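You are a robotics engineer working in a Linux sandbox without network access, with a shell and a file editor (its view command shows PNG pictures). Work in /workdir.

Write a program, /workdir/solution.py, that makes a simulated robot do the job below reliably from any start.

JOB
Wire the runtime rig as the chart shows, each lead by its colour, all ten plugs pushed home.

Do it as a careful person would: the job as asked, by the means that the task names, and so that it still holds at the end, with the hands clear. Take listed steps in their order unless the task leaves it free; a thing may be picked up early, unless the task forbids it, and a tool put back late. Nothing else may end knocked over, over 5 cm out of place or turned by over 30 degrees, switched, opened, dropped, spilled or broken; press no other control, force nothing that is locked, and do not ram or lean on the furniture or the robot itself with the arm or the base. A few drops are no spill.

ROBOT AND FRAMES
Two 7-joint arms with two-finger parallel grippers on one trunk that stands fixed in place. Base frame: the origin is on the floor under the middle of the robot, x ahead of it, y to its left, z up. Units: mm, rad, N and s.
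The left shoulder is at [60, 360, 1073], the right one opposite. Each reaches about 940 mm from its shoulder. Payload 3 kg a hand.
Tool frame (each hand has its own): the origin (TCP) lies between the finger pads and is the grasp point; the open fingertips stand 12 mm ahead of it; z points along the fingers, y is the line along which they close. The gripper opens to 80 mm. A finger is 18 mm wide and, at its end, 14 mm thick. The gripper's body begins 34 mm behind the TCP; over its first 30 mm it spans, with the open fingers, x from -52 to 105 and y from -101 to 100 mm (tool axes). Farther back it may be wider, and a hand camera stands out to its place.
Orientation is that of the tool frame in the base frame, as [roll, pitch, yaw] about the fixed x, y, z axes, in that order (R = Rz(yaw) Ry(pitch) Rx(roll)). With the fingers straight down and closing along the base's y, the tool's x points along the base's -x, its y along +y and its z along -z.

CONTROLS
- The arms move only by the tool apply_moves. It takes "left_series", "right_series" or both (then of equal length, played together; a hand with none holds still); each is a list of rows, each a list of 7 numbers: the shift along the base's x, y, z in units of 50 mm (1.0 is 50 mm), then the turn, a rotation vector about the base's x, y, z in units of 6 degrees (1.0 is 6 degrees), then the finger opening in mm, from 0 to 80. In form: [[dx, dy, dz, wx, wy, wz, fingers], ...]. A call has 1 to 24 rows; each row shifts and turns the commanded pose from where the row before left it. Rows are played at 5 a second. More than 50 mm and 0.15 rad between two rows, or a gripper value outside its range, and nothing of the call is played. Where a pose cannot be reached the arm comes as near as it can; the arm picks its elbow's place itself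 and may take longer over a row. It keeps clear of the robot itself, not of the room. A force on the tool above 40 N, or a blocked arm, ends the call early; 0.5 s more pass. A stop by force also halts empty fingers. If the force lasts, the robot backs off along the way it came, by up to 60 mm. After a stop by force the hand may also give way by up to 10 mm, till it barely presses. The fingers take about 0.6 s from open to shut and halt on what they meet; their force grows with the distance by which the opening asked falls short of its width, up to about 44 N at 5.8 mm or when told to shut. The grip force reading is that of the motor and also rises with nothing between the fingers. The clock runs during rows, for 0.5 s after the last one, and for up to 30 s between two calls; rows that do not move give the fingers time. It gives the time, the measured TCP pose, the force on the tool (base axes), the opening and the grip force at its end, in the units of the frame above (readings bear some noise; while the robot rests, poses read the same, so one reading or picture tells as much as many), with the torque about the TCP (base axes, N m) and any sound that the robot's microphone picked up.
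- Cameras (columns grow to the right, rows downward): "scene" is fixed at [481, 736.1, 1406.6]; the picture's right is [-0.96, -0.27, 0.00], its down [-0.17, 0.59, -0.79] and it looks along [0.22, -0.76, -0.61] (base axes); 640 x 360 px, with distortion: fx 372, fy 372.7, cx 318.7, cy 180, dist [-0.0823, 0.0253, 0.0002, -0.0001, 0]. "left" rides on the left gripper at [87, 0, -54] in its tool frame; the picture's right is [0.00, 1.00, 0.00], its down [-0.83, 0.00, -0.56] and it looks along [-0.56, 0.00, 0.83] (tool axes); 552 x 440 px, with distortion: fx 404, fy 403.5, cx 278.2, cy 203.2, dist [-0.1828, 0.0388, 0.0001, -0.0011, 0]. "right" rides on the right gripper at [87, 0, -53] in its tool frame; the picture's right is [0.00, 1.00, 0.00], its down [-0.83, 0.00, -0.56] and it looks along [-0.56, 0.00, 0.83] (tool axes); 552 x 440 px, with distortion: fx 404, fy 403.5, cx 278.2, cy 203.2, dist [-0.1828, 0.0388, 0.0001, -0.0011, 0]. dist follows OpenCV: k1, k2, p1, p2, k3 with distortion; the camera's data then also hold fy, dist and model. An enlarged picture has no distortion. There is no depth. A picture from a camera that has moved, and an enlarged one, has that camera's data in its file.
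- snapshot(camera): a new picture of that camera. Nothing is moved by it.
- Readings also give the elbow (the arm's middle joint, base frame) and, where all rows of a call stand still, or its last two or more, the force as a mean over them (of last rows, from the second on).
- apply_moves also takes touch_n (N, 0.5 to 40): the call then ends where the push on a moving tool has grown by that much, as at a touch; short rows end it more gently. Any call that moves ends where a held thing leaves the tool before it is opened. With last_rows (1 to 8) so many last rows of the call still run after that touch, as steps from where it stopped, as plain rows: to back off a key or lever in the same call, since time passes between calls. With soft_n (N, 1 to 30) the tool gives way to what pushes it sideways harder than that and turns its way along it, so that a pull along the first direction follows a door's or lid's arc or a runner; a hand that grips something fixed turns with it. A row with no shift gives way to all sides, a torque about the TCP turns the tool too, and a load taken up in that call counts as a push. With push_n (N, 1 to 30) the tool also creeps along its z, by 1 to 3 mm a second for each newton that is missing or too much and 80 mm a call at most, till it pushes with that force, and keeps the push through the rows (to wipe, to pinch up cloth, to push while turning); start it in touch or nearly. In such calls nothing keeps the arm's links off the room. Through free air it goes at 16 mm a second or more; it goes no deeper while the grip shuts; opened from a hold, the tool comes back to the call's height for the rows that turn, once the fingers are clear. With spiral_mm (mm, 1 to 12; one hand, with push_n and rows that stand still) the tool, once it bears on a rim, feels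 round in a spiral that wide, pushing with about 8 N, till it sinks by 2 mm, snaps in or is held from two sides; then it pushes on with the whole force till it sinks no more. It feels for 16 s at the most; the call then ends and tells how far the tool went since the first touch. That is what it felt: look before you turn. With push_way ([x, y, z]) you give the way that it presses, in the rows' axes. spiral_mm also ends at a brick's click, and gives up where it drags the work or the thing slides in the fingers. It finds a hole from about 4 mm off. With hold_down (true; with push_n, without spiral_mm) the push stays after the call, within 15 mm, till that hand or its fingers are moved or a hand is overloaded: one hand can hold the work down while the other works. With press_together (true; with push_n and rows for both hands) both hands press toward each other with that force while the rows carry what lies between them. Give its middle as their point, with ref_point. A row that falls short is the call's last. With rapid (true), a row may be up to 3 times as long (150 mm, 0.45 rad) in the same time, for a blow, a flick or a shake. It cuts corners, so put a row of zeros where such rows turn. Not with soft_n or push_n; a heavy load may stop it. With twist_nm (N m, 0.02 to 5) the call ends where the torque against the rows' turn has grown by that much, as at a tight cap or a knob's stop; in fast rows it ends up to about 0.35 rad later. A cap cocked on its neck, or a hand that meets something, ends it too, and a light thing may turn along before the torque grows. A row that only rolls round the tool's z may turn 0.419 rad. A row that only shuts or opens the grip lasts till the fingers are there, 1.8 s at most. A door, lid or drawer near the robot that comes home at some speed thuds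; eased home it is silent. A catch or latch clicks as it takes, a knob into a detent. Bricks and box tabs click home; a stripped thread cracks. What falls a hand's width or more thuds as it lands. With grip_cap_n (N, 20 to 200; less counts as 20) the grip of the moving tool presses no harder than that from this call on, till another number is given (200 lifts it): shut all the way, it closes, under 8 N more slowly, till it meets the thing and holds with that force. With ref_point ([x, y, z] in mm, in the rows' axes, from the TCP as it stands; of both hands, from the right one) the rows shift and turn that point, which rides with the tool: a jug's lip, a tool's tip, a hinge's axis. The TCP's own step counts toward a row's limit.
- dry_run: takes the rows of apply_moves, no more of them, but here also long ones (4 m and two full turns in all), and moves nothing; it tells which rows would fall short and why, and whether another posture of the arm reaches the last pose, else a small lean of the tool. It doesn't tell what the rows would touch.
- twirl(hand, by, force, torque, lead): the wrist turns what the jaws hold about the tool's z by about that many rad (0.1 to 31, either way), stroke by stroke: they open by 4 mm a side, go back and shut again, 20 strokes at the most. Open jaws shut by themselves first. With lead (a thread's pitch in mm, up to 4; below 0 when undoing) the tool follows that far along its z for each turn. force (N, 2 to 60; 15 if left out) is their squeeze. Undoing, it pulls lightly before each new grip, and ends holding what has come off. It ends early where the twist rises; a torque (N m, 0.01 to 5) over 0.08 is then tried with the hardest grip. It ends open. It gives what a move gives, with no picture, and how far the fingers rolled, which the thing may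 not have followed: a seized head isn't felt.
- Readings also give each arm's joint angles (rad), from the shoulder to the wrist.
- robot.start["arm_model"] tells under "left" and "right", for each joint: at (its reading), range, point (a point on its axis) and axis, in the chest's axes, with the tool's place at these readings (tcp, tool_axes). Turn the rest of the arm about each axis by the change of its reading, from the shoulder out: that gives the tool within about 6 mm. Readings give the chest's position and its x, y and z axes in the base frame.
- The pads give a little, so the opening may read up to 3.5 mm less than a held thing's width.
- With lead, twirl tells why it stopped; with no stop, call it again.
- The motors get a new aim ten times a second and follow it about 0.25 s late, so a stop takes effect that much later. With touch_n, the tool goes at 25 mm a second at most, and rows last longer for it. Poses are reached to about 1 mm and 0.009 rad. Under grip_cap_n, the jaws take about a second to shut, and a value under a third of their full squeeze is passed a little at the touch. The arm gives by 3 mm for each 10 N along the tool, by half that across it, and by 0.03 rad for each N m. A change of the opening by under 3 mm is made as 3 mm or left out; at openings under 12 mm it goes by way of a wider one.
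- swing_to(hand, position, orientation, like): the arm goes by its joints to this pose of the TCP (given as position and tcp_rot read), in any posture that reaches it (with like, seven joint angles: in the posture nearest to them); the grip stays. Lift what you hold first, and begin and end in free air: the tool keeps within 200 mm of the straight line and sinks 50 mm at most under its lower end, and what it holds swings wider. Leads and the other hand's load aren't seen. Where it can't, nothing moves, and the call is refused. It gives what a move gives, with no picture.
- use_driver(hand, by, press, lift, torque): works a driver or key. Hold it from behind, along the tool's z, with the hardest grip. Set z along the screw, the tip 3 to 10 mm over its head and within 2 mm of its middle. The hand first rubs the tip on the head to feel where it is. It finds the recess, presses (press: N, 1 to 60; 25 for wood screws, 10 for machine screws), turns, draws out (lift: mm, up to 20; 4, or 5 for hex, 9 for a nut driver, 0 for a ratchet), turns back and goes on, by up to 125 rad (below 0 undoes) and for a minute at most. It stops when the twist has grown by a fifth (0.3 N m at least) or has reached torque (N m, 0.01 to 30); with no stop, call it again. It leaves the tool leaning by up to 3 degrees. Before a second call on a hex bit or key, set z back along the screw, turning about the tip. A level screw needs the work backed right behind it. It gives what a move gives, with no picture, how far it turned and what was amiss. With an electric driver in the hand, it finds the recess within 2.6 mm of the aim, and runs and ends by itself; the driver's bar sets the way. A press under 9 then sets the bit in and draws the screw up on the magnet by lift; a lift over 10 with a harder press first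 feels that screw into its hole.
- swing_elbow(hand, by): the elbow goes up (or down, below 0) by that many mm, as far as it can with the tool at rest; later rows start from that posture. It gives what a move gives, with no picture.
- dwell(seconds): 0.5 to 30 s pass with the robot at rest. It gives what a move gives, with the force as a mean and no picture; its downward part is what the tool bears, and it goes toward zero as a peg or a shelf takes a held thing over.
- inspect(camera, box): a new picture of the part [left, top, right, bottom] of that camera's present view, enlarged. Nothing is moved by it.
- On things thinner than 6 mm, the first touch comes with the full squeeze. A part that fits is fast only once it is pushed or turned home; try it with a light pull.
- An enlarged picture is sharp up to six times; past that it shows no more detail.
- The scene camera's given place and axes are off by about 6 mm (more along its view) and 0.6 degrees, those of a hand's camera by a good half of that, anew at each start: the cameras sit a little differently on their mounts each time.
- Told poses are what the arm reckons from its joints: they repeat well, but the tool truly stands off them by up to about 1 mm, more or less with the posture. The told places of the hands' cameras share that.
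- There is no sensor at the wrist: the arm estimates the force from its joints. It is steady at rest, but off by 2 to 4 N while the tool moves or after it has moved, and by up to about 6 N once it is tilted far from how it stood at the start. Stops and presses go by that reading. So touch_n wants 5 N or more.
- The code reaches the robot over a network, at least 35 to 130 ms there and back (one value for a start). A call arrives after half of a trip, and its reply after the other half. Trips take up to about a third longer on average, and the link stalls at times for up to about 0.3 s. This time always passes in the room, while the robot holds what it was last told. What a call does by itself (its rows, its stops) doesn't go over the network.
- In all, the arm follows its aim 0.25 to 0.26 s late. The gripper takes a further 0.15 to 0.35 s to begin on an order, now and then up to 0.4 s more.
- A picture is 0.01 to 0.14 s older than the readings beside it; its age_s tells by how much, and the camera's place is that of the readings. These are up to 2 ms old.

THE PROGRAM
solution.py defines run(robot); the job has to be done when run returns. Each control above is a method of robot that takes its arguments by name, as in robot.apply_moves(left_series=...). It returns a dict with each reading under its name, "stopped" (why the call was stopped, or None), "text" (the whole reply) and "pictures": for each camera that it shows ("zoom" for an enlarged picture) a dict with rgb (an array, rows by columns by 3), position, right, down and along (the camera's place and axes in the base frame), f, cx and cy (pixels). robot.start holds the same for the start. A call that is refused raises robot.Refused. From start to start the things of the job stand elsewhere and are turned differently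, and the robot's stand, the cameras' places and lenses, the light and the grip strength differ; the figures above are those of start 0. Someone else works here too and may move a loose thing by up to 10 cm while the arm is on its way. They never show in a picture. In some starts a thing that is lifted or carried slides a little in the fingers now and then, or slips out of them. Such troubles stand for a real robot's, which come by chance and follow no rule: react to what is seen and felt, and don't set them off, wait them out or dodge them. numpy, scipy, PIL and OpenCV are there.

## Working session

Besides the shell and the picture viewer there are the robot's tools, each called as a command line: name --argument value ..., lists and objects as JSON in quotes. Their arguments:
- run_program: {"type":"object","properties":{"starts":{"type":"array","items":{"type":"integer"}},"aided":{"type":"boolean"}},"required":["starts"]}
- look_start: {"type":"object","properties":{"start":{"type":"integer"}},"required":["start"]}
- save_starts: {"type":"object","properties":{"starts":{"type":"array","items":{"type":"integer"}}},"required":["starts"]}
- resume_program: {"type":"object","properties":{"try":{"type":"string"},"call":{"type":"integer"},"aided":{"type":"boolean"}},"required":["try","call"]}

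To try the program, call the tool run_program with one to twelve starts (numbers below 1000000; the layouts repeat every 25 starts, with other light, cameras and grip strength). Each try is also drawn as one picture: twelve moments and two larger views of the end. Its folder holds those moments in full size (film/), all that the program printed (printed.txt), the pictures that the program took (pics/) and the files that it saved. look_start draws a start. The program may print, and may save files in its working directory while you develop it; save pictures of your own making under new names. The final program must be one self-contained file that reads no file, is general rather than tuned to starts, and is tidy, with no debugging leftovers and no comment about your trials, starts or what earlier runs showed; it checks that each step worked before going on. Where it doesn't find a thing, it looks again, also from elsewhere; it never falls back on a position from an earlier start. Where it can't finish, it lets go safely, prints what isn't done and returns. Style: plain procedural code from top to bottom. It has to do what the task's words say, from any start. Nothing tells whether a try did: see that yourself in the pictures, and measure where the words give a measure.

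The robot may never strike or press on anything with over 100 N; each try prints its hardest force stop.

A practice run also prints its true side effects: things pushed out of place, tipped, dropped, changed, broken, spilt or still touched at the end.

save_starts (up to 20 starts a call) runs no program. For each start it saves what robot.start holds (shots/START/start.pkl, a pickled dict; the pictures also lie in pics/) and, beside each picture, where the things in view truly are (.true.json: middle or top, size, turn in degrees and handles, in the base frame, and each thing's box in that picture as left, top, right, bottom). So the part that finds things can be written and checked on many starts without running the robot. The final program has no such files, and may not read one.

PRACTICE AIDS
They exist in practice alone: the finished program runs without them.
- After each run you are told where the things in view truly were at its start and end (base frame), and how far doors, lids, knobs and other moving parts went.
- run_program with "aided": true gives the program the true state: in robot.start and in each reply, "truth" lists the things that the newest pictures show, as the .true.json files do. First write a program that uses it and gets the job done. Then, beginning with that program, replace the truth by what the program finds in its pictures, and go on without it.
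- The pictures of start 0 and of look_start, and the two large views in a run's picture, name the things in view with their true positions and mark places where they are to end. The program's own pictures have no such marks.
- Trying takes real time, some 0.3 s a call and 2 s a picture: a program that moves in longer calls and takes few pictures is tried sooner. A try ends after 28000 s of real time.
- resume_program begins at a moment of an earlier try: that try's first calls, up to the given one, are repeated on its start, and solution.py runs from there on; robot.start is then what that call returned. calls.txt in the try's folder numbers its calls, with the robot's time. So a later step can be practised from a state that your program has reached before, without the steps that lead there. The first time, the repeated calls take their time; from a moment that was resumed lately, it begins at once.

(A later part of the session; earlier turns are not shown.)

```bash
cd /workdir; cat src/e_survey* src/g_insert*
```

```text
# ---------------------------------------------------------------- survey

def overview(cell, hand, y, nearer=0.0, tilt=TILT):
    """Bring a hand's camera high over the bench at y and take a picture."""
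    face = min(cell["boxes"].values(), key=lambda pose: abs(pose[1] - y))
    camera = np.array([face[0] - 185 + nearer, max(y, cell["wall"] + 230), 1050])
    for ahead, yaw in ((0, 0.1 if hand == "left" else -0.1), (0, -0.3), (35, -0.1), (35, -0.3), (70, -0.1), (70, -0.3)):
        rot = grip_axes(yaw, tilt)
        pos = camera + (ahead, 0, 0) - rot @ CAMERA_MOUNT
        if reachable(cell, hand, rot, pos) and make_room(cell, hand) and travel(cell, hand, pos, rot):
            return look(cell, hand)
    return None


def panorama(cell, y, nearer):
    """Pictures of the bench at y: one toward the instruments, and one of what the fingers hide in that."""
    views = [overview(cell, nearer_hand(y), y, nearer, tilt) for tilt in (TILT, TILT - 0.35)]
    return [view for view in views if view is not None]


def survey(cell):
    """Find the four instruments, and from their sockets how the hands' cameras really sit."""
    views = []
    for hand, names in HANDS.items():
        side = 1 if hand == "left" else -1
        axes = turn([0, 1, 0], -0.25) @ np.diag([-1.0, 1.0, -1.0])
        for x, y in ((500, 190), (560, 270), (560, 130), (460, 300), (620, 200)):
            missing = [name for name in names if name not in cell["boxes"]]
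            if missing and glide(cell, hand, np.array([x, side * y - 25.0, 1030]), axes, 80, stride=40):
                views.append(look(cell, hand))
                cell["boxes"].update(find_faces(views[-1], missing))
    if len(cell["boxes"]) < len(BOXES):
        return False
    cell["wall"] = np.mean([pose[1] for pose in cell["boxes"].values()]) - WALL_FROM_RIG
    for hand in ("right", "left"):
        views += [overview(cell, hand, cell["boxes"][name][1], nearer=25) for name in HANDS[hand]]
    views = [view for view in views if view is not None]
    for reach in (18, 6):
        sightings = [dict(view=view, name=name, label=label, pixel=project(view, point)) for view in views
                     for name in BOXES for label, point in sight_sockets(cell, view, name, reach).items()]
        if len(sightings) < 12:
            return False
        misfit = calibrate(cell, sightings + [pad for view in views[-4:] for pad in sight_pads(view)])
        views = [corrected(view, cell["fix"][view["hand"]]) for view in views]
    log("calibrated", len(sightings), round(misfit.max(), 2), {n: p * [1, 1, 57.3] for n, p in cell["boxes"].items()})  #D
    for view in views[-4:]:
        bench = bench_map(cell, view)
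        for colour in WIRING:
            if colour not in cell["last_seen"] and bench[colour].sum() > 1500:
                plugs = [plug for plug in find_plugs(bench, colour) if plug["likeness"] > CLEAR_LIKENESS]
                if len(plugs) == 2:
                    cell["last_seen"][colour] = np.mean([plug["pose"][1] for plug in plugs])
    return np.median(misfit) < 1.5


def open_sockets(cell, colour):
    return [socket for socket in WIRING[colour] if socket not in cell["plugged"]]


def socket_place(cell, socket):
    return socket_point(cell["boxes"][socket[0]], *socket)


def nearer_hand(y):
    return "left" if y > 0 else "right"


def relocate(cell, name, nearer):
    """Look at an instrument from above and bring its pose up to date; gives the picture, or None."""
    y = cell["boxes"][name][1]
    view = overview(cell, nearer_hand(y), y, nearer)
    if view is not None:
        follow_lettering(cell, view, name)
    return view


def check_box(cell, view, name):
    """See that an instrument stands where it did, and look for it again if it does not."""
    middle = face_frame(cell["boxes"][name])[0] + UP * 75
    unplugged = any((name, label) not in cell["plugged"] for label in BOXES[name]["sockets"])
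    if unplugged and not follow_box(cell, view, name) and shows(view, middle):
        log("BOX SEARCH", name, true_box(name))  #D
        view = relocate(cell, name, 60)
        if view is not None:
            follow_box(cell, view, name)


def rig_yaw(cell):
    return float(np.median([pose[2] for pose in cell["boxes"].values()]))


def back_up(cell, name):
    """Ease an instrument back with two fingertips until the riser behind it holds it."""
    pose, yaw = cell["boxes"][name], rig_yaw(cell)
    hand, way, rot, opening = nearer_hand(pose[1]), heading(yaw), grip_axes(yaw), 60.0
    touch = face_frame(pose)[0] + UP * 62 - way * (15 + (opening / 2 + 14) * abs(np.tan(pose[2] - yaw)))
    if not make_room(cell, hand):
        return
    set_fingers(cell, hand, opening)
    if not travel(cell, hand, touch - way * 25, rot) or not glide(cell, hand, touch - way * 2, rot, opening, stride=6):
        return
    idle, force, slide = np.array(cell["now"][hand + "_force"]), 0.0, 0.0
    while force < 25 and slide < BOX_SLIDE and not cell["now"]["stopped"]:
        glide(cell, hand, cell["aim"][hand][0] + way * 1.6, rot, opening)
        force = (idle - cell["now"][hand + "_force"]) @ way
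        slide = (tool_pose(cell, hand)[0] - face_frame(pose)[0]) @ way + 15
        log(f"   back {slide:.1f} F {force:.1f}")  #D
    glide(cell, hand, cell["aim"][hand][0] - way * 30, rot, opening, stride=10)
    cell["boxes"][name] = np.r_[pose[:2] + way[:2] * max(slide, 0), yaw if slide > -2 else pose[2]]
    view = overview(cell, hand, pose[1], nearer=25)
    if view is not None:
        check_box(cell, view, name)
    log("BACKED", name, cell["boxes"][name] * [1, 1, 57.3], true_box(name))  #D


def steady_boxes(cell):
    """Back up the light instruments that stand out of line, as they would slide and turn under a plug."""
    def depth(name):
        return cell["boxes"][name][:2] @ heading(rig_yaw(cell))[:2]

    for name in sorted(("driver", "sphere", "logger"), key=depth) * 2:
        if depth(name) < max(map(depth, BOXES)) - 4:
            back_up(cell, name)


def misses_at(cell, place, reach):
    """How often a grasp within reach of this place has failed."""
    return sum(np.linalg.norm(miss["place"] - place[:2]) < reach for miss in cell["misses"])


def seek(cell, colour):
    """Look for a lead's loose plugs: where they were seen last, then along the whole bench."""
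    wanted = len(open_sockets(cell, colour))
    first = cell["last_seen"].get(colour, np.mean([socket_place(cell, socket)[1] for socket in WIRING[colour]]))
    right_end, left_end = cell["boxes"]["logger"][1] - 60, cell["boxes"]["supply"][1] + 90
    stands = ((0, 10), (90, 60), (-90, 60), (0, -40), (0, 110), (250, 0), (-250, 0), (420, 0), (-420, 0))
    plugs = []
    for count, (shift, nearer) in enumerate(stands):
        y = float(np.clip(first + shift, right_end, left_end))
        views = panorama(cell, y, nearer)
        if not views:
            continue
        for name, _ in open_sockets(cell, colour):
            check_box(cell, views[0], name)
        found = [dict(plug, likeness=plug["likeness"] - 0.04 * misses_at(cell, plug["pose"], 16))
                 for plug in find_plugs(bench_map(cell, *views), colour, wanted)]
        plugs = distinct(plugs + found)[:wanted]
        keep("seek", view=views[0], more=views[1:], colour=colour, cell=cell)  #D
        log("seek", colour, round(y), show(found), "true", true_plugs(colour))  #D
        clear = sum(plug["likeness"] > CLEAR_LIKENESS for plug in plugs)
        if clear == wanted or (clear and count >= 2) or (plugs and count >= 4):
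            break
    return plugs


# ---------------------------------------------------------------- plugging in

def edge(profile, places, low, high):
    """Where between low and high a line of colours changes most."""
    smooth = cv2.GaussianBlur(profile[None], (0, 0), 1.0)[0]
    change = np.linalg.norm(np.gradient(smooth, axis=0), axis=1) * ((places > low) & (places < high))
    return np.interp(peak(change[None])[1], np.arange(len(places)), places)


def measure_shoulder(cell, view, colour, grip):
    """Where the held plug's shoulder lies from the TCP: ahead, to the left, up."""
    radius, pin_radius, _ = PLUGS[colour]
    pos, rot = view["tool"]
    frame = rot @ grip_axes(0, grip["tilt"]).T
    base = pos + frame[:, 2] * expected_shoulder(colour, grip)[2]
    zoom = look(cell, grip["hand"], (view, corners(base, frame, (8, 42), (-16, 16), (0,))))
    along, across = np.arange(10, 38, 0.05), np.arange(-10, 10, 0.05)
    patch = sample(zoom, plane_grid(base, frame[:, 1], frame[:, 0], across, along))[0]
    strips = (abs(across) > pin_radius + 0.9) & (abs(across) < radius - 0.9)
    ahead = edge(patch[:, strips].mean(axis=1), along, 12, 36)
    profile = patch[(along > max(ahead - 6, 16.5)) & (along < max(ahead - 0.8, 17))].mean(axis=0)
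    right, left = edge(profile, across, -radius - 2, -radius + 1.5), edge(profile, across, radius - 1.5, radius + 2)
    apparent = base + frame[:, 0] * ahead + frame[:, 1] * (left + right) / 2
    log("shoulder", (apparent - pos) @ frame, "true", [np.r_[(np.r_[p[:3]] + heading(np.radians(p[3])) * (21 - PLUGS[colour][2] / 2) - pos) @ frame, p[3] - np.degrees(np.arctan2(frame[1, 0], frame[0, 0])), p[4] - 90] for p in true_plugs(colour, True) if np.linalg.norm(p[:3] - pos) < 35])  #D
    keep("hand", view=zoom, colour=colour, grip=grip)  #D
    return (apparent - pos) @ frame


def push_home(cell, hand, mouth, way, slack, entered):
    """Push in short steps until the plug snaps in or stops; gives whether it snapped, and the depth past the mouth.

    A plug jams when it is pushed askew. So the hand gives way to side loads, keeps to the line through the mouth once
    the pin has entered, and wiggles where it stalls. A light push may go far, as an instrument slides up to the riser;
    a hard one goes by slack at most, as the plug may be sliding in the fingers.
    """
    idle = np.array(cell["now"][hand + "_force"])
    steer, wiggle, force, depth, stalls = np.zeros(3), np.zeros(3), 0.0, (tool_pose(cell, hand)[0] - mouth) @ way, 0
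    for _ in range(70):
        pos, rot = cell["aim"][hand]
        glide(cell, hand, pos + way * np.interp(force, (17, 22, 30, 36), (2, 1, 0.7, -0.7)) + steer, rot, 0)
        at, load = tool_pose(cell, hand)[0] - mouth, cell["now"][hand + "_force"] - idle
        gain, depth, force = at @ way - depth, at @ way, -load @ way
        aside, drift, entered = load + force * way, at - depth * way - wiggle, entered or depth > 2.5
        steer = 0.15 * (aside - aside.clip(-4, 4)) - 0.5 * (drift - drift.clip(-1, 1)) * entered
        slack -= gain * (force > HARD_PUSH)
        if entered and force > HARD_PUSH and gain < 0.6:
            stalls += 1
            last, wiggle = wiggle, turn(way, 1.1 * (stalls - 1)) @ UP * min(1.5 + 0.2 * stalls, 3.5)
            steer += wiggle - last
        log(f"   push {depth:.1f} F {force:.1f}", load, at, "snap" in cell["now"]["text"], bool(cell["now"]["stopped"]), stalls)  #D
        on_rim = not entered and depth < 0.8 and force > (8.5 if gain < 0.3 else 17)
        if "snap" in cell["now"]["text"] or cell["now"]["stopped"] or on_rim or slack < 0 or stalls > 24 or depth > BOX_SLIDE:
            break
    return "snap" in cell["now"]["text"], depth


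def rear_end(cell, view, socket):
    """The middle of the rear end of a plug's body at its socket, or None if the picture shows no plug there."""
    colour, yaw, step = cell["plugged"][socket], cell["boxes"][socket[0]][2], 0.25
    point, frame = socket_place(cell, socket), turn(UP, yaw)
    along, across = np.arange(-60, -2, step), np.arange(-15, 15, step)
    patch = sample(view, plane_grid(point, frame[:, 0], frame[:, 1], along, across))[0]
    inside = plug_outline(colour, *np.meshgrid(np.arange(-26, -5, step), np.arange(-9, 9, step)))
    template = np.exp(np.clip(inside + 0.5, 0, 1)[..., None] * TINTS[colour]).astype(np.float32)
    row, column, score = peak(likeness(patch, template))
    aside, rough = row * step - 6, along[int(column)] + 11
    flanks = abs(abs(across - aside) - PLUGS[colour][0] + 1.1) < 0.6
    ahead = edge(patch[flanks].mean(axis=0), along, rough - 4, rough + 9)
    log("seated", socket, round(score, 2), round(-BODY - ahead, 1), round(aside, 1))  #D
    return point + frame @ (ahead, aside, 0) if score > SEATED_LIKENESS else None


def press_home(cell, socket):
    """Take a plug that sticks in its socket by the boot, set it straight and push its body home from behind."""
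    yaw, point = cell["boxes"][socket[0]][2], socket_place(cell, socket)
    hand, way, rot = nearer_hand(point[1]), heading(yaw), grip_axes(yaw)
    log("PRESS", socket)  #D
    set_fingers(cell, hand, 50)
    if not make_room(cell, hand) or not travel(cell, hand, point - way * 50 + UP * 50, rot):
        return
    view = look(cell, hand)
    keep("press", view=view, cell=cell, socket=socket)  #D
    rear = rear_end(cell, view, socket)
    if rear is None:
        return
    pos = rear - way * 18 + UP * 2.4
    on_axis = point + way * ((pos - point) @ way) + UP * 2.4
    glide(cell, hand, pos + UP * 40, rot, 20, rest=3)
    if glide(cell, hand, pos, rot, 20, stride=5, touch_n=12):
        set_fingers(cell, hand, 0)
        log("boot", cell["now"][hand + "_gripper_width"], cell["now"][hand + "_force"])  #D
        if push_home(cell, hand, on_axis, way, 16, entered=True)[0]:
            cell["stuck"].discard(socket)
        else:
            glide(cell, hand, tool_pose(cell, hand)[0], rot, 0)
    let_go(cell, hand)


def insert(cell, colour, socket, grip):
    """Carry the held plug to its socket and push it in; gives "home", "stuck" (part way), "snagged" or None."""
    hand, pin = grip["hand"], PLUGS[colour][2]
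    name, label = socket
    yaw = cell["boxes"][name][2]
    home, rot = home_pose(socket_place(cell, socket), yaw, grip, expected_shoulder(colour, grip))
    before = home - heading(yaw) * (pin + STAND_OFF)
    if not travel(cell, hand, np.r_[before[:2], CARRY_Z], rot, held_points(grip)):
        return None
    if not glide(cell, hand, before, rot, 0, stride=15) or not holds(cell, grip):
        log("LOST", cell["now"][hand + "_gripper_width"], cell["now"]["stopped"])  #D
        return None
    view = look(cell, hand)
    keep("socket", view=view, socket=socket, cell=cell, grip=grip, colour=colour)  #D
    if snagged(view, colour, grip):
        log("SNAGGED")  #D
        return "snagged"
    shoulder = measure_shoulder(cell, view, colour, grip)
    point = follow_box(cell, view, name).get(label)
    log("socket", socket, point, cell["boxes"][name] * [1, 1, 57.3], true_box(name), "force", cell["now"][hand + "_force"])  #D
    if point is None or shoulder[0] < 17.5:
        return None
    yaw = cell["boxes"][name][2]
    way, (home, rot) = heading(yaw), home_pose(point, yaw, grip, shoulder)
    mouth = home - way * pin
    for aside, rise in PROBES:
        start = mouth + turn(UP, yaw) @ (-5, aside, rise)
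        start = start + _D.get("bias", lambda: 0)()  #D
        glide(cell, hand, start, rot, 0, stride=12)
        glide(cell, hand, 2 * start - tool_pose(cell, hand)[0], rot, 0)
        snapped, depth = push_home(cell, hand, mouth, way, min(shoulder[0] - 12, 11), entered=False)
        if snapped or depth > 3:
            return "home" if snapped else "stuck"
        log("RIM", aside, rise)  #D
        glide(cell, hand, start + way * (min(depth, 0) + 1), rot, 0)
    log("NO ENTRY")  #D
    glide(cell, hand, before, rot, 0, stride=8)
    return None


def review(cell, name):
    """Look at an instrument's plugs and see to those that are not home; tells whether all of them were."""
    view = relocate(cell, name, 100)
    if view is None:
        return False
    keep("final", view=view, cell=cell, name=name)  #D
    way = heading(cell["boxes"][name][2])
    rears = {socket: rear_end(cell, view, socket) for socket in cell["plugged"] if socket[0] == name}
    missing = [socket for socket, rear in rears.items() if rear is None]
    loose = [socket for socket, rear in rears.items()
             if rear is not None and (socket in cell["stuck"] or (socket_place(cell, socket) - rear) @ way > BODY + 3)]
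    view = relocate(cell, name, 50) if missing else None
    if view is not None:
        log("MISSING", missing)  #D
        for socket in missing:
            if find_socket(view, cell["boxes"][name], *socket, 9) is not None:
                del cell["plugged"][socket]
                cell["stuck"].discard(socket)
    for socket in loose:
        press_home(cell, socket)
    return not missing and not loose
```

```bash
cd /workdir; cat src/f_grip*
```

```text
# ---------------------------------------------------------------- taking a plug
# A grip has a hand, the plug's pose, the fingers' tilt, how far behind the plug's shoulder the TCP lies
# (back), the hand's turn against the plug (skew), the opening on the way down and a cost.
# A grip on the cable reckons with the pose that the plug would have if the cable ran straight.

def grip_height(tilt):
    """The TCP's height at which the fingertips just clear the bench."""
    return TABLE_Z + 1.2 + 12 * np.cos(tilt) + 9 * np.sin(tilt)


def half_turn(grip):
    """Pi for a grip with the hand the other way round, so that the pin points at its back; else 0."""
    return np.pi * (abs(grip["skew"]) > 2)


def grasp_pose(pose, grip):
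    place = np.r_[pose[:2], grip_height(grip["tilt"]) + grip.get("rise", 0)] + heading(pose[2]) * (BODY / 2 - grip["back"])
    return place, grip_axes(pose[2] + grip["skew"], grip["tilt"])


def expected_shoulder(colour, grip):
    """Where the held plug's shoulder should lie from the TCP: ahead, to the left, up."""
    return np.array([grip["back"], 0, TABLE_Z + PLUGS[colour][0] + 0.2 - grip.get("height", grip_height(grip["tilt"]))])


def home_pose(point, yaw, grip, shoulder):
    """The tool's pose that puts the held plug's shoulder on a socket."""
    frame = turn(UP, yaw) @ turn([1, 0, 0], grip["roll"])
    return point - frame @ shoulder, grip_axes(yaw, grip["tilt"], grip["roll"])


def hand_gap(cell, pos, rot, opening, rises=(0,)):
    points = pos + hand_points(opening) @ rot.T
    return clearance(cell, np.vstack([points + UP * rise for rise in rises]))


def covered_area(plug, points, colours=WIRING):
    """How many of these points, a square millimetre each, show leads of these colours.

    The plug itself does not count, nor its shadow as black, nor the shine on its pin as white.
    """
    bench = plug["bench"]
    along, across, _ = np.moveaxis((points - np.r_[plug["pose"][:2], 0]) @ turn(UP, plug["pose"][2]), -1, 0)
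    _, pin_radius, pin = PLUGS[plug["colour"]]
    in_pin = np.minimum(pin_radius - abs(across), pin / 2 - abs(along - (BODY + pin) / 2))
    inside = np.maximum(plug_outline(plug["colour"], along, across), in_pin)
    own = dict(black=inside > -3, white=in_pin > -2)
    own[plug["colour"]] = inside + 0.35 * np.maximum(-along - BODY / 2 - 6, 0) > (-3 if plug["colour"] in own else -1.5)
    return sum((map_values(bench, bench["crisp " + colour], points) * np.logical_not(own.get(colour)) for colour in colours),
               np.zeros(along.shape))


def clutter(plug, grip):
    """The area of other things where the fingertips come down and, counting more, between them."""
    reach, half = 5 if grip["tilt"] > 0.2 else 10, grip["opening"] / 2
    along, across = np.arange(-reach, reach + 1.0), np.arange(-half - 15, half + 15.5)
    place = np.r_[grasp_pose(plug["pose"], grip)[0][:2], plug["pose"][2] + grip["skew"]]
    area = covered_area(plug, plug_grid(place, along + 2 * (grip["tilt"] > 0.2), across))
    return float(area.sum(axis=1) @ np.where(abs(across) < half, 1.6, 1.0))


def overhang(cell, plug, grip, across):
    """The area of plugged leads under the fingers' whole length, for each of these places across them."""
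    place = np.r_[grasp_pose(plug["pose"], grip)[0][:2], plug["pose"][2] + grip["skew"]]
    along = np.arange(-10 - 25 * np.tan(grip["tilt"]), 10)
    return covered_area(plug, plug_grid(place, along, across), set(cell["plugged"].values())).sum(axis=1)


def overhung(cell, plug, grip):
    """Whether a plugged lead may hang where the open fingers would catch it."""
    return overhang(cell, plug, grip, np.arange(-grip["opening"] / 2 - 8, grip["opening"] / 2 + 8)).sum() > 20


def repeat_cost(cell, grip):
    """A cost for each time that a grip at this place, or one of this kind nearby, has been tried before."""
    place, count = grasp_pose(grip["pose"], grip)[0][:2], 0
    for miss in cell["misses"]:
        if (miss["back"] > BODY + BOOT) == (grip["back"] > BODY + BOOT) and ("rise" in miss) == ("rise" in grip):
            gap = np.linalg.norm(miss["place"] - place)
            count += int(gap < 12) + int(gap < 45 and miss["tilt"] == grip["tilt"] and half_turn(miss) == half_turn(grip))
    return 4.5 * count


def leans_back(cell, yaw, tilt):
    """Whether a hand turned and tilted like this has its wrist on the robot's side of the instruments."""
    return tilt == 0 or abs(wrap(yaw - rig_yaw(cell))) < 1.6


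def grasp_options(cell, plug, tilt, back, skews):
    """The ways to take a plug with this tilt and at this place along it, with their costs."""
    options = []
    for skew in np.radians(skews):
        if not leans_back(cell, plug["pose"][2] + skew, tilt):
            continue
        slant = abs(np.arctan(np.tan(skew)))
        width = 2 * PLUGS[plug["colour"]][0]
        least = (width + 18 * np.sin(slant)) / np.cos(slant) + 6.5
        for more in (0, 6, 15):
            grip = dict(pose=plug["pose"], tilt=tilt, back=back, skew=skew, opening=least + more,
                        thickness=(width - 3 if back < BODY else 0.5, width + 0.5))
            pos, rot = grasp_pose(plug["pose"], grip)
            gap = hand_gap(cell, pos, rot, grip["opening"], (0, 20))
            if gap > 4:
                cost = 8 * slant + 0.05 * abs(more - 6) + 0.4 * max(0, 12 - gap) + 0.08 * clutter(plug, grip)
                cost += OVERHANG_COST * overhung(cell, plug, grip) + repeat_cost(cell, grip)
                options.append(dict(grip, cost=cost))
    return options


def with_hands(options, hands, y):
    """The options for each of these hands, the cheapest first; the far hand costs more."""
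    far = {"left": max(0, -y) / 40, "right": max(0, y) / 40}
    return sorted((dict(option, hand=hand, cost=option["cost"] + far[hand]) for option in options for hand in hands),
                  key=lambda option: option["cost"])


def can_grasp(cell, hand, pos, rot, *onward):
    """Whether the arm can come down to a pose from above, and go on from there by these shifts."""
    return reachable(cell, hand, rot, pos + UP * HOVER, pos, *[pos + shift for shift in onward])


def best_roll(cell, colour, socket, tilt, back):
    """The hand's roll about the plug that keeps it off its neighbours at a socket: (cost, roll)."""
    point, yaw = socket_place(cell, socket), cell["boxes"][socket[0]][2]
    fits = []
    for roll in np.radians((0, 7, -7, 14, -14)):
        grip = dict(tilt=tilt, back=back, roll=roll)
        gap = hand_gap(cell, *home_pose(point, yaw, grip, expected_shoulder(colour, grip)), 20)
        fits.append((6 * abs(roll) + max(0, 5 - gap) + 99 * (gap < 1.5), roll))
    return min(fits)


def plan_grip(cell, plug, socket, hands=HANDS):
    """The best grip that both takes the plug from the bench and fits at the socket, or None."""
    point, yaw = socket_place(cell, socket), cell["boxes"][socket[0]][2]
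    options = []
    for tilt, back in [(t, b) for t in np.radians((44, 38, 32)) for b in (23, 26, 20)]:
        cost, roll = best_roll(cell, plug["colour"], socket, tilt, back)
        cost += 8 * (TILT - tilt) + 0.15 * abs(back - 23)
        if cost < 50:
            options += [dict(grip, roll=roll, cost=grip["cost"] + cost)
                        for grip in grasp_options(cell, plug, tilt, back, (0, 10, -10, 20, -20, 32, -32))]
    refused = set()
    for grip in with_hands(options, hands, (point[1] + plug["pose"][1]) / 2):
        hand, key = grip["hand"], (grip["hand"], grip["tilt"], grip["skew"])
        if key not in refused and key[:2] not in refused:
            home, rot = home_pose(point, yaw, grip, expected_shoulder(plug["colour"], grip))
            before = home - heading(yaw) * (PLUGS[plug["colour"]][2] + STAND_OFF)
            if not reachable(cell, hand, rot, np.r_[before[:2], CARRY_Z], before, home):
                refused.add(key[:2])
            elif can_grasp(cell, hand, *grasp_pose(plug["pose"], grip)):
                return grip
            refused.add(key)
    return None


def in_lane(cell, pose, sockets):
    """Whether a plug lies where the plug and the cable in one of these sockets hang over it."""
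    for socket in sockets:
        grasp = np.r_[pose[:2], SOCKET_Z] - heading(pose[2]) * 8
        depth, aside, _ = (socket_place(cell, socket) - grasp) @ turn(UP, cell["boxes"][socket[0]][2])
        if depth < LANE[0] and abs(aside) < LANE[1]:
            return True
    return False


def depth_of(cell, place):
    """How far a place lies in front of the nearest instrument."""
    pose = min(cell["boxes"].values(), key=lambda box: abs(box[1] - place[1]))
    return (pose[:2] - place[:2]) @ heading(pose[2])[:2]


def crossed(cell, plug, pose):
    """Whether another lead that is plugged in runs over a plug at this pose, or close by it."""
    others = set(cell["plugged"].values()) - {plug["colour"]}
    return covered_area(plug, plug_grid(pose, np.arange(-40.0, 8), np.arange(-19.0, 20)), others).sum() > 20


def rest_cost(cell, plug, pose):
    """How ill a place suits a plug that is to be taken from there again."""
    foreign = [socket for colour, pair in WIRING.items() for socket in pair
               if colour != plug["colour"] or socket in cell["plugged"]]
    grid = plug_grid(pose, np.arange(-25.0, 30), np.arange(-28.0, 29))
    area = covered_area(plug, grid).sum() + 0.2 * map_values(plug["bench"], plug["bench"]["doubt"], grid).sum()
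    lanes = sum(in_lane(cell, pose + (0, off, 0), foreign) for off in (-6, 0, 6))
    return 0.01 * area + 8 * crossed(cell, plug, pose) + 2 * lanes


def cable_allows(cell, colour, pos, spare=0.0):
    """Whether a lead reaches from its plugged end, if any, to pos with some length to spare."""
    anchors = [socket_place(cell, socket) - heading(rig_yaw(cell)) * (BODY + BOOT)
               for socket in WIRING[colour] if socket in cell["plugged"]]
    return all(np.linalg.norm(pos - anchor) + spare < CABLE_REACH for anchor in anchors)


def free_spots(cell, plug, socket):
    """Places on the way to its socket to lay a plug down, the freest first: (cost, x, y)."""
    yaw, point = rig_yaw(cell), socket_place(cell, socket)
    spots = []
    for depth, aside in [(d, a) for d in (70, 90, 110, 135) for a in range(-200, 201, 8)]:
        place = point + turn(UP, yaw) @ (-depth, aside, 0)
        way = np.linalg.norm(place[:2] - plug["pose"][:2])
        if way > 12 and cable_allows(cell, plug["colour"], place, 20) \
                and cell["boxes"]["logger"][1] - 110 < place[1] < cell["boxes"]["supply"][1] + 95:
            cost = rest_cost(cell, plug, np.r_[place[:2], yaw]) + 0.008 * abs(aside) + 0.025 * way + (depth > LANE[0])
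            spots.append((cost, *place[:2]))
    return sorted(spots)


def plan_shift(cell, plug, spots, hands=HANDS):
    """A grip that only takes a plug to a free spot and turns it toward the instruments, or None."""
    skews = [skew + flip for skew in (0, 20, -20, 40, -40) for flip in (0, 180)]
    under = crossed(cell, plug, plug["pose"])
    options = [dict(grip, cost=grip["cost"] + 0.08 * abs(back - 15) + 0.5 * half_turn(grip) + 6 * under)
               for back in (15, 4, 26, 36) for tilt in np.radians((44, 22, 0))
               for grip in grasp_options(cell, plug, tilt, back, skews)]
    aims = sorted((cost + 5 * abs(off), x, y, rig_yaw(cell) + off) for cost, x, y in spots
                  for off in np.radians((0, 30, -30, 60, -60, 90, -90)))[:400]
    best, tested = None, set()
    for grip in with_hands(options, hands, plug["pose"][1]):
        hand, key = grip["hand"], (grip["hand"], grip["tilt"], grip["skew"])
        if key in tested or not aims or (best is not None and grip["cost"] + aims[0][0] > best["cost"]):
            continue
        tested.add(key)
        if not can_grasp(cell, hand, *grasp_pose(plug["pose"], grip)):
            continue
        for cost, *aim in [aim for aim in aims if leans_back(cell, aim[3] + half_turn(grip), grip["tilt"])][:20]:
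            if best is not None and grip["cost"] + cost >= best["cost"]:
                break
            pos, rot = grasp_pose(np.array(aim), dict(grip, skew=half_turn(grip)))
            if hand_gap(cell, pos, rot, OPENING, (0, 20)) > 6 and can_grasp(cell, hand, pos, rot):
                best = dict(grip, cost=grip["cost"] + cost, aim=(pos, rot), spots=spots)
    return best


def tug_options(cell, plug):
    """Grips on the cable behind a plug, each with a pull that draws the plug along the cable's course."""
    course, options = plug["course"], []
    others = set(cell["plugged"].values()) - {plug["colour"]}
    for count in range(4, len(course) + 1, 3):
        place, back = course[count - 1], BODY + BOOT + 5 * count
        straight = dict(plug, pose=place + heading(place[2]) * (back - BODY / 2))
        grips = [grip for tilt in np.radians((44, 22, 0))
                 for grip in grasp_options(cell, straight, tilt, back, (0, 20, -20, 40, -40, 180, 160, 200))]
        grips = sorted(grips, key=lambda grip: grip["cost"] + 3 * grip["tilt"])[:12]
        for yaw, length in [(place[2] + bend, length) for bend in (0, 0.5, -0.5) for length in (40, 60, 80, 105)]:
            path = course[:count] + [np.r_[place[:2], yaw] - heading(yaw) * step for step in range(5, length, 5)]
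            end, pull = path[(length - 30) // 5], -heading(yaw) * length
            depth, askew = depth_of(cell, end), abs(wrap(end[2] - rig_yaw(cell)))
            swept = covered_area(plug, plug_grid(np.r_[place[:2], yaw], np.arange(-length - 15.0, 0), np.arange(-16.0, 17)), others)
            cost = 2 + 0.02 * (back + length) + 0.15 * max(0, 80 - depth, depth - 200) + 4 * max(0, askew - 0.5) \
                + rest_cost(cell, plug, end) + 0.02 * swept.sum()
            if cable_allows(cell, plug["colour"], np.r_[place[:2], TABLE_Z] + pull, 5 * count):
                options += [dict(grip, pull=pull, cost=grip["cost"] + 3 * grip["tilt"] + cost) for grip in grips]
    return options


def rake_options(cell, plug):
    """Places behind a plug that lies crosswise near an instrument, from which shut fingers can rake it out."""
    options = []
    for yaw, tilt in [(rig_yaw(cell) + turned, tilt) for turned in (0, 0.3, -0.3) for tilt in np.radians((44, 33, 22))]:
        crosswise = abs(np.sin(plug["pose"][2] - yaw))
        if crosswise < 0.6 or depth_of(cell, plug["pose"]) > 110:
            continue
        for back, rise, ahead in ((36, 0, 12), (26, 0, 15), (15, 0, 15), (50, 0, 10), (26, 6, 7), (15, 6, 7), (22, 8, 2)):
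            place = plug["pose"] + heading(plug["pose"][2]) * (BODY / 2 - back)
            pose = np.r_[(place + heading(yaw) * (ahead + 14 * np.sqrt(1 - crosswise ** 2)) / crosswise)[:2], yaw]
            grip = dict(pose=pose, tilt=tilt, back=BODY / 2, skew=0.0, rise=rise, opening=0.0, thickness=(-1, 1))
            pos, rot = grasp_pose(pose, grip)
            if hand_gap(cell, pos, rot, 0, (0, 20, 40)) > 2.5:
                area = covered_area(plug, plug_grid(pose, np.arange(-8.0, 13), np.arange(-16.0, 17))).sum()
                cost = 7 + 0.08 * (area + abs(back - 30)) + 0.3 * rise + 3 * (abs(yaw - rig_yaw(cell)) + TILT - tilt)
                cost += OVERHANG_COST * overhung(cell, plug, grip) + repeat_cost(cell, grip)
                options.append(dict(grip, pull=-heading(yaw) * 65, cost=cost))
    return options


def plan_drag(cell, plug):
    """A grip that tugs or rakes a plug along the bench to a better place, or None."""
    refused = set()
    for grip in with_hands(tug_options(cell, plug) + rake_options(cell, plug), HANDS, plug["pose"][1]):
        key = (grip["hand"], grip["tilt"], round(grip["pose"][2] + grip["skew"], 1))
        pos, rot = grasp_pose(grip["pose"], grip)
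        if key not in refused and hand_gap(cell, pos + grip["pull"], rot, 20, (0, 20)) > 4:
            if can_grasp(cell, grip["hand"], pos, rot, grip["pull"], grip["pull"] + UP * HOVER):
                return grip
            refused.add(key)
    return None


def holds(cell, grip):
    """Whether the fingers stand as far apart as the part of the plug that they were to take is thick."""
    least, most = grip["thickness"]
    return least < cell["now"][grip["hand"] + "_gripper_width"] < most


def let_go(cell, hand):
    """Open the fingers and draw them back and up."""
    opening = max(cell["now"][hand + "_gripper_width"] + 9, 20)
    set_fingers(cell, hand, opening)
    pos, rot = cell["aim"][hand]
    if pos[2] < CARRY_Z - 12:
        glide(cell, hand, pos + UP * 35 - rot[:, 2] * 25, rot, opening)


def look_closely(cell, plug, grip):
    """Bring the hand over a plug and find the plug again from there; None if it is not there."""
    hand = grip["hand"]
    pos, rot = grasp_pose(plug["pose"], dict(grip, back=4 if half_turn(grip) else max(grip["back"], 23)))
    if not make_room(cell, hand):
        return None
    wide = [opening for opening in (76, 56, 40) if hand_gap(cell, pos + UP * HOVER, rot, opening) > 6]
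    set_fingers(cell, hand, max(wide + [grip["opening"]]))
    if not travel(cell, hand, pos + UP * HOVER, rot):
        return None
    view = look(cell, hand)
    found = find_plugs(bench_map(cell, view), plug["colour"])
    keep("close", view=view, colour=plug["colour"], cell=cell)  #D
    log("close", show(found), "true", true_plugs(plug["colour"]))  #D
    for other in found:
        if np.linalg.norm(other["pose"][:2] - plug["pose"][:2]) < 10 and abs(wrap(other["pose"][2] - plug["pose"][2])) < 0.3:
            return other
    return None


def side_step(cell, plug, grip):
    """The shift from a plug at which shut fingers come down clear of cables, or None."""
    pos, rot = grasp_pose(plug["pose"], grip)
    left, across = heading(plug["pose"][2] + grip["skew"] + np.pi / 2), np.arange(-75.0, 76)
    areas = overhang(cell, plug, grip, across)
    steps = [(areas[abs(across - 1.15 * step) < 19].sum() + 0.3 * abs(step), step) for step in range(-44, 45, 4)
             if hand_gap(cell, pos + left * step + UP * 13, rot, 0, (0, 20, 40)) > 3]
    log("SWEEP", sorted(steps)[:3])  #D
    return left * min(steps)[1] if steps else None


def close_on(cell, plug, grip):
    """Lower the fingers round a plug, sweeping off any cable above it, and shut them; tells whether they got down."""
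    hand, opening = grip["hand"], grip["opening"]
    pos, rot = grasp_pose(plug["pose"], grip)
    here, axes = tool_pose(cell, hand)
    if np.linalg.norm(pos + UP * HOVER - here) > 25 or Rotation.from_matrix(rot @ axes.T).magnitude() > 0.1 \
            or not can_follow(cell, hand, joints(cell, hand), rot, here, pos + UP * HOVER, pos):
        set_fingers(cell, hand, opening)
        if not make_room(cell, hand) or not travel(cell, hand, pos + UP * HOVER, rot):
            return False
    aside = side_step(cell, plug, grip) if overhung(cell, plug, grip) else None
    if aside is None:
        glide(cell, hand, pos + UP * (HOVER - 5), rot, opening, rest=3)
        near = glide(cell, hand, pos + UP * 16, rot, opening, stride=12)
    else:
        glide(cell, hand, pos + aside + UP * (HOVER - 5), rot, 2, rest=4)
        near = glide(cell, hand, pos + aside + UP * 13, rot, 2, stride=5, touch_n=14) \
            and glide(cell, hand, pos + UP * 13, rot, 2, stride=5, touch_n=14)
        set_fingers(cell, hand, opening)
        keep("swept", view=look(cell, hand))  #D
        near = near and not overhung(cell, dict(plug, bench=bench_map(cell, look(cell, hand))), grip)
    if not near:
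        log("not near", tool_pose(cell, hand)[0] - pos, cell["now"][hand + "_force"], cell["now"]["stopped"])  #D
        return False
    glide(cell, hand, pos, rot, opening, stride=5, touch_n=14)
    log("down", tool_pose(cell, hand)[0] - pos, cell["now"][hand + "_force"], bool(cell["now"]["stopped"]))  #D
    if tool_pose(cell, hand)[0][2] > pos[2] + 4.5:
        return False
    glide(cell, hand, pos, rot, opening)
    set_fingers(cell, hand, 0)
    grip["height"] = tool_pose(cell, hand)[0][2]
    log("shut", cell["now"][hand + "_gripper_width"], cell["now"][hand + "_force"], round(grip["height"] - pos[2], 1))  #D
    return True


def lift(cell, hand, height):
    pos, rot = cell["aim"][hand]
    return glide(cell, hand, np.r_[pos[:2], height], rot, 0, stride=15)


def held_axes(rot, grip):
    """A held plug's axes: along its pin, to its left and up."""
    return rot @ grip_axes(0, grip["tilt"]).T @ turn(UP, half_turn(grip))


def snagged(view, colour, grip):
    """Whether another lead's cable lies across the held plug's body or pin."""
    pos, rot = view["tool"]
    frame, step = held_axes(rot, grip), 0.5
    shoulder = pos + frame @ (expected_shoulder(colour, grip) + UP * 2)
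    along, across = np.arange(4 - BODY, PLUGS[colour][2], step), np.arange(-4.5, 4.6, step)
    patch, seen = sample(view, plane_grid(shoulder, frame[:, 0], frame[:, 1], along, across))
    beyond = np.cos(half_turn(grip)) * np.arange(22.0, 43) - grip["back"]
    around = sample(view, plane_grid(shoulder, frame[:, 0], frame[:, 1], beyond, np.arange(-22.0, 23)))[0]
    tint = np.log((patch + 2) / (np.median(around, axis=(0, 1)) + 2))
    hue = cv2.GaussianBlur(tint - tint.mean(-1, keepdims=True), (0, 0), 1.0)
    gaps = {name: np.linalg.norm(hue - np.subtract(TINTS[name], np.mean(TINTS[name])).round(1), axis=-1) for name in WIRING}
    foreign = seen & (along < -4) & (np.min(list(gaps.values()), axis=0) < gaps[colour] - 0.2)
    area = step ** 2 * cv2.morphologyEx(foreign.astype(np.uint8), cv2.MORPH_OPEN, np.ones((4, 4)))[abs(across) < 2.6].sum()
    shares, spans = tint_shares(tint), []
    for other in set(WIRING) - {colour}:
        mask = cv2.morphologyEx((seen & (along > -6) & (shares[other] > 0.5)).astype(np.uint8), cv2.MORPH_OPEN, np.ones((3, 3)))
        spans += list(cv2.connectedComponentsWithStats(mask)[2][1:, cv2.CC_STAT_HEIGHT])
    log("foreign", area, spans)  #D
    return area > 8 or step * max(spans, default=0) > 7.9


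def covered_length(plug, grip):
    """How far a gripped plug has to be drawn back to come out from under the cables that cross it."""
    place = np.r_[grasp_pose(plug["pose"], grip)[0][:2], plug["pose"][2] + grip["skew"] - half_turn(grip)]
    along = np.arange(8.0, grip["back"] + PLUGS[plug["colour"]][2] + 6)
    areas = covered_area(plug, plug_grid(place, along, np.arange(-9.0, 10))).sum(axis=0)
    return float(np.sum(np.cumsum(areas) > 10))


def draw_back(cell, grip, length):
    """Slide the held plug backward along the bench."""
    hand = grip["hand"]
    pos, rot = cell["aim"][hand]
    goal = pos - held_axes(rot, grip)[:, 0] * (length + 6) + UP
    if length > 0 and hand_gap(cell, goal, rot, 20) > 3 and can_follow(cell, hand, joints(cell, hand), rot, pos, goal):
        log("DRAW", length)  #D
        glide(cell, hand, goal, rot, 0, stride=5, touch_n=10)


def take(cell, plug, grip, height):
    """Grip a plug and raise it; where that fails or snags a cable, leave it lying."""
    hand = grip["hand"]
    if not close_on(cell, plug, grip) or not holds(cell, grip):
        let_go(cell, hand)
        return False
    draw_back(cell, grip, covered_length(plug, grip))
    lifted = lift(cell, hand, height) and holds(cell, grip)
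    keep("lifted", view=look(cell, hand), colour=plug["colour"], grip=grip)  #D
    if lifted and not snagged(look(cell, hand), plug["colour"], grip):
        return True
    lay_down(cell, grip, 20 * lifted)
    return False


def held_points(grip):
    """Points along a held plug, in the tool frame."""
    return np.array([(grip["back"] + ahead, 0, -14) for ahead in range(-18, 15, 8)]) @ held_axes(np.eye(3), grip).T


def lay_down(cell, grip, retreat=0):
    """Lower the held plug to the bench, draw it back by retreat and let it go."""
    hand = grip["hand"]
    pos, rot = cell["aim"][hand]
    low = np.r_[pos[:2], grip_height(grip["tilt"]) + 1.5]
    if cell["now"][hand + "_gripper_width"] > 0.5:
        if pos[2] > low[2] + 20:
            glide(cell, hand, low + UP * 16, rot, 0, stride=12)
        glide(cell, hand, low, rot, 0, stride=5, touch_n=8)
        draw_back(cell, grip, retreat)
    let_go(cell, hand)
```

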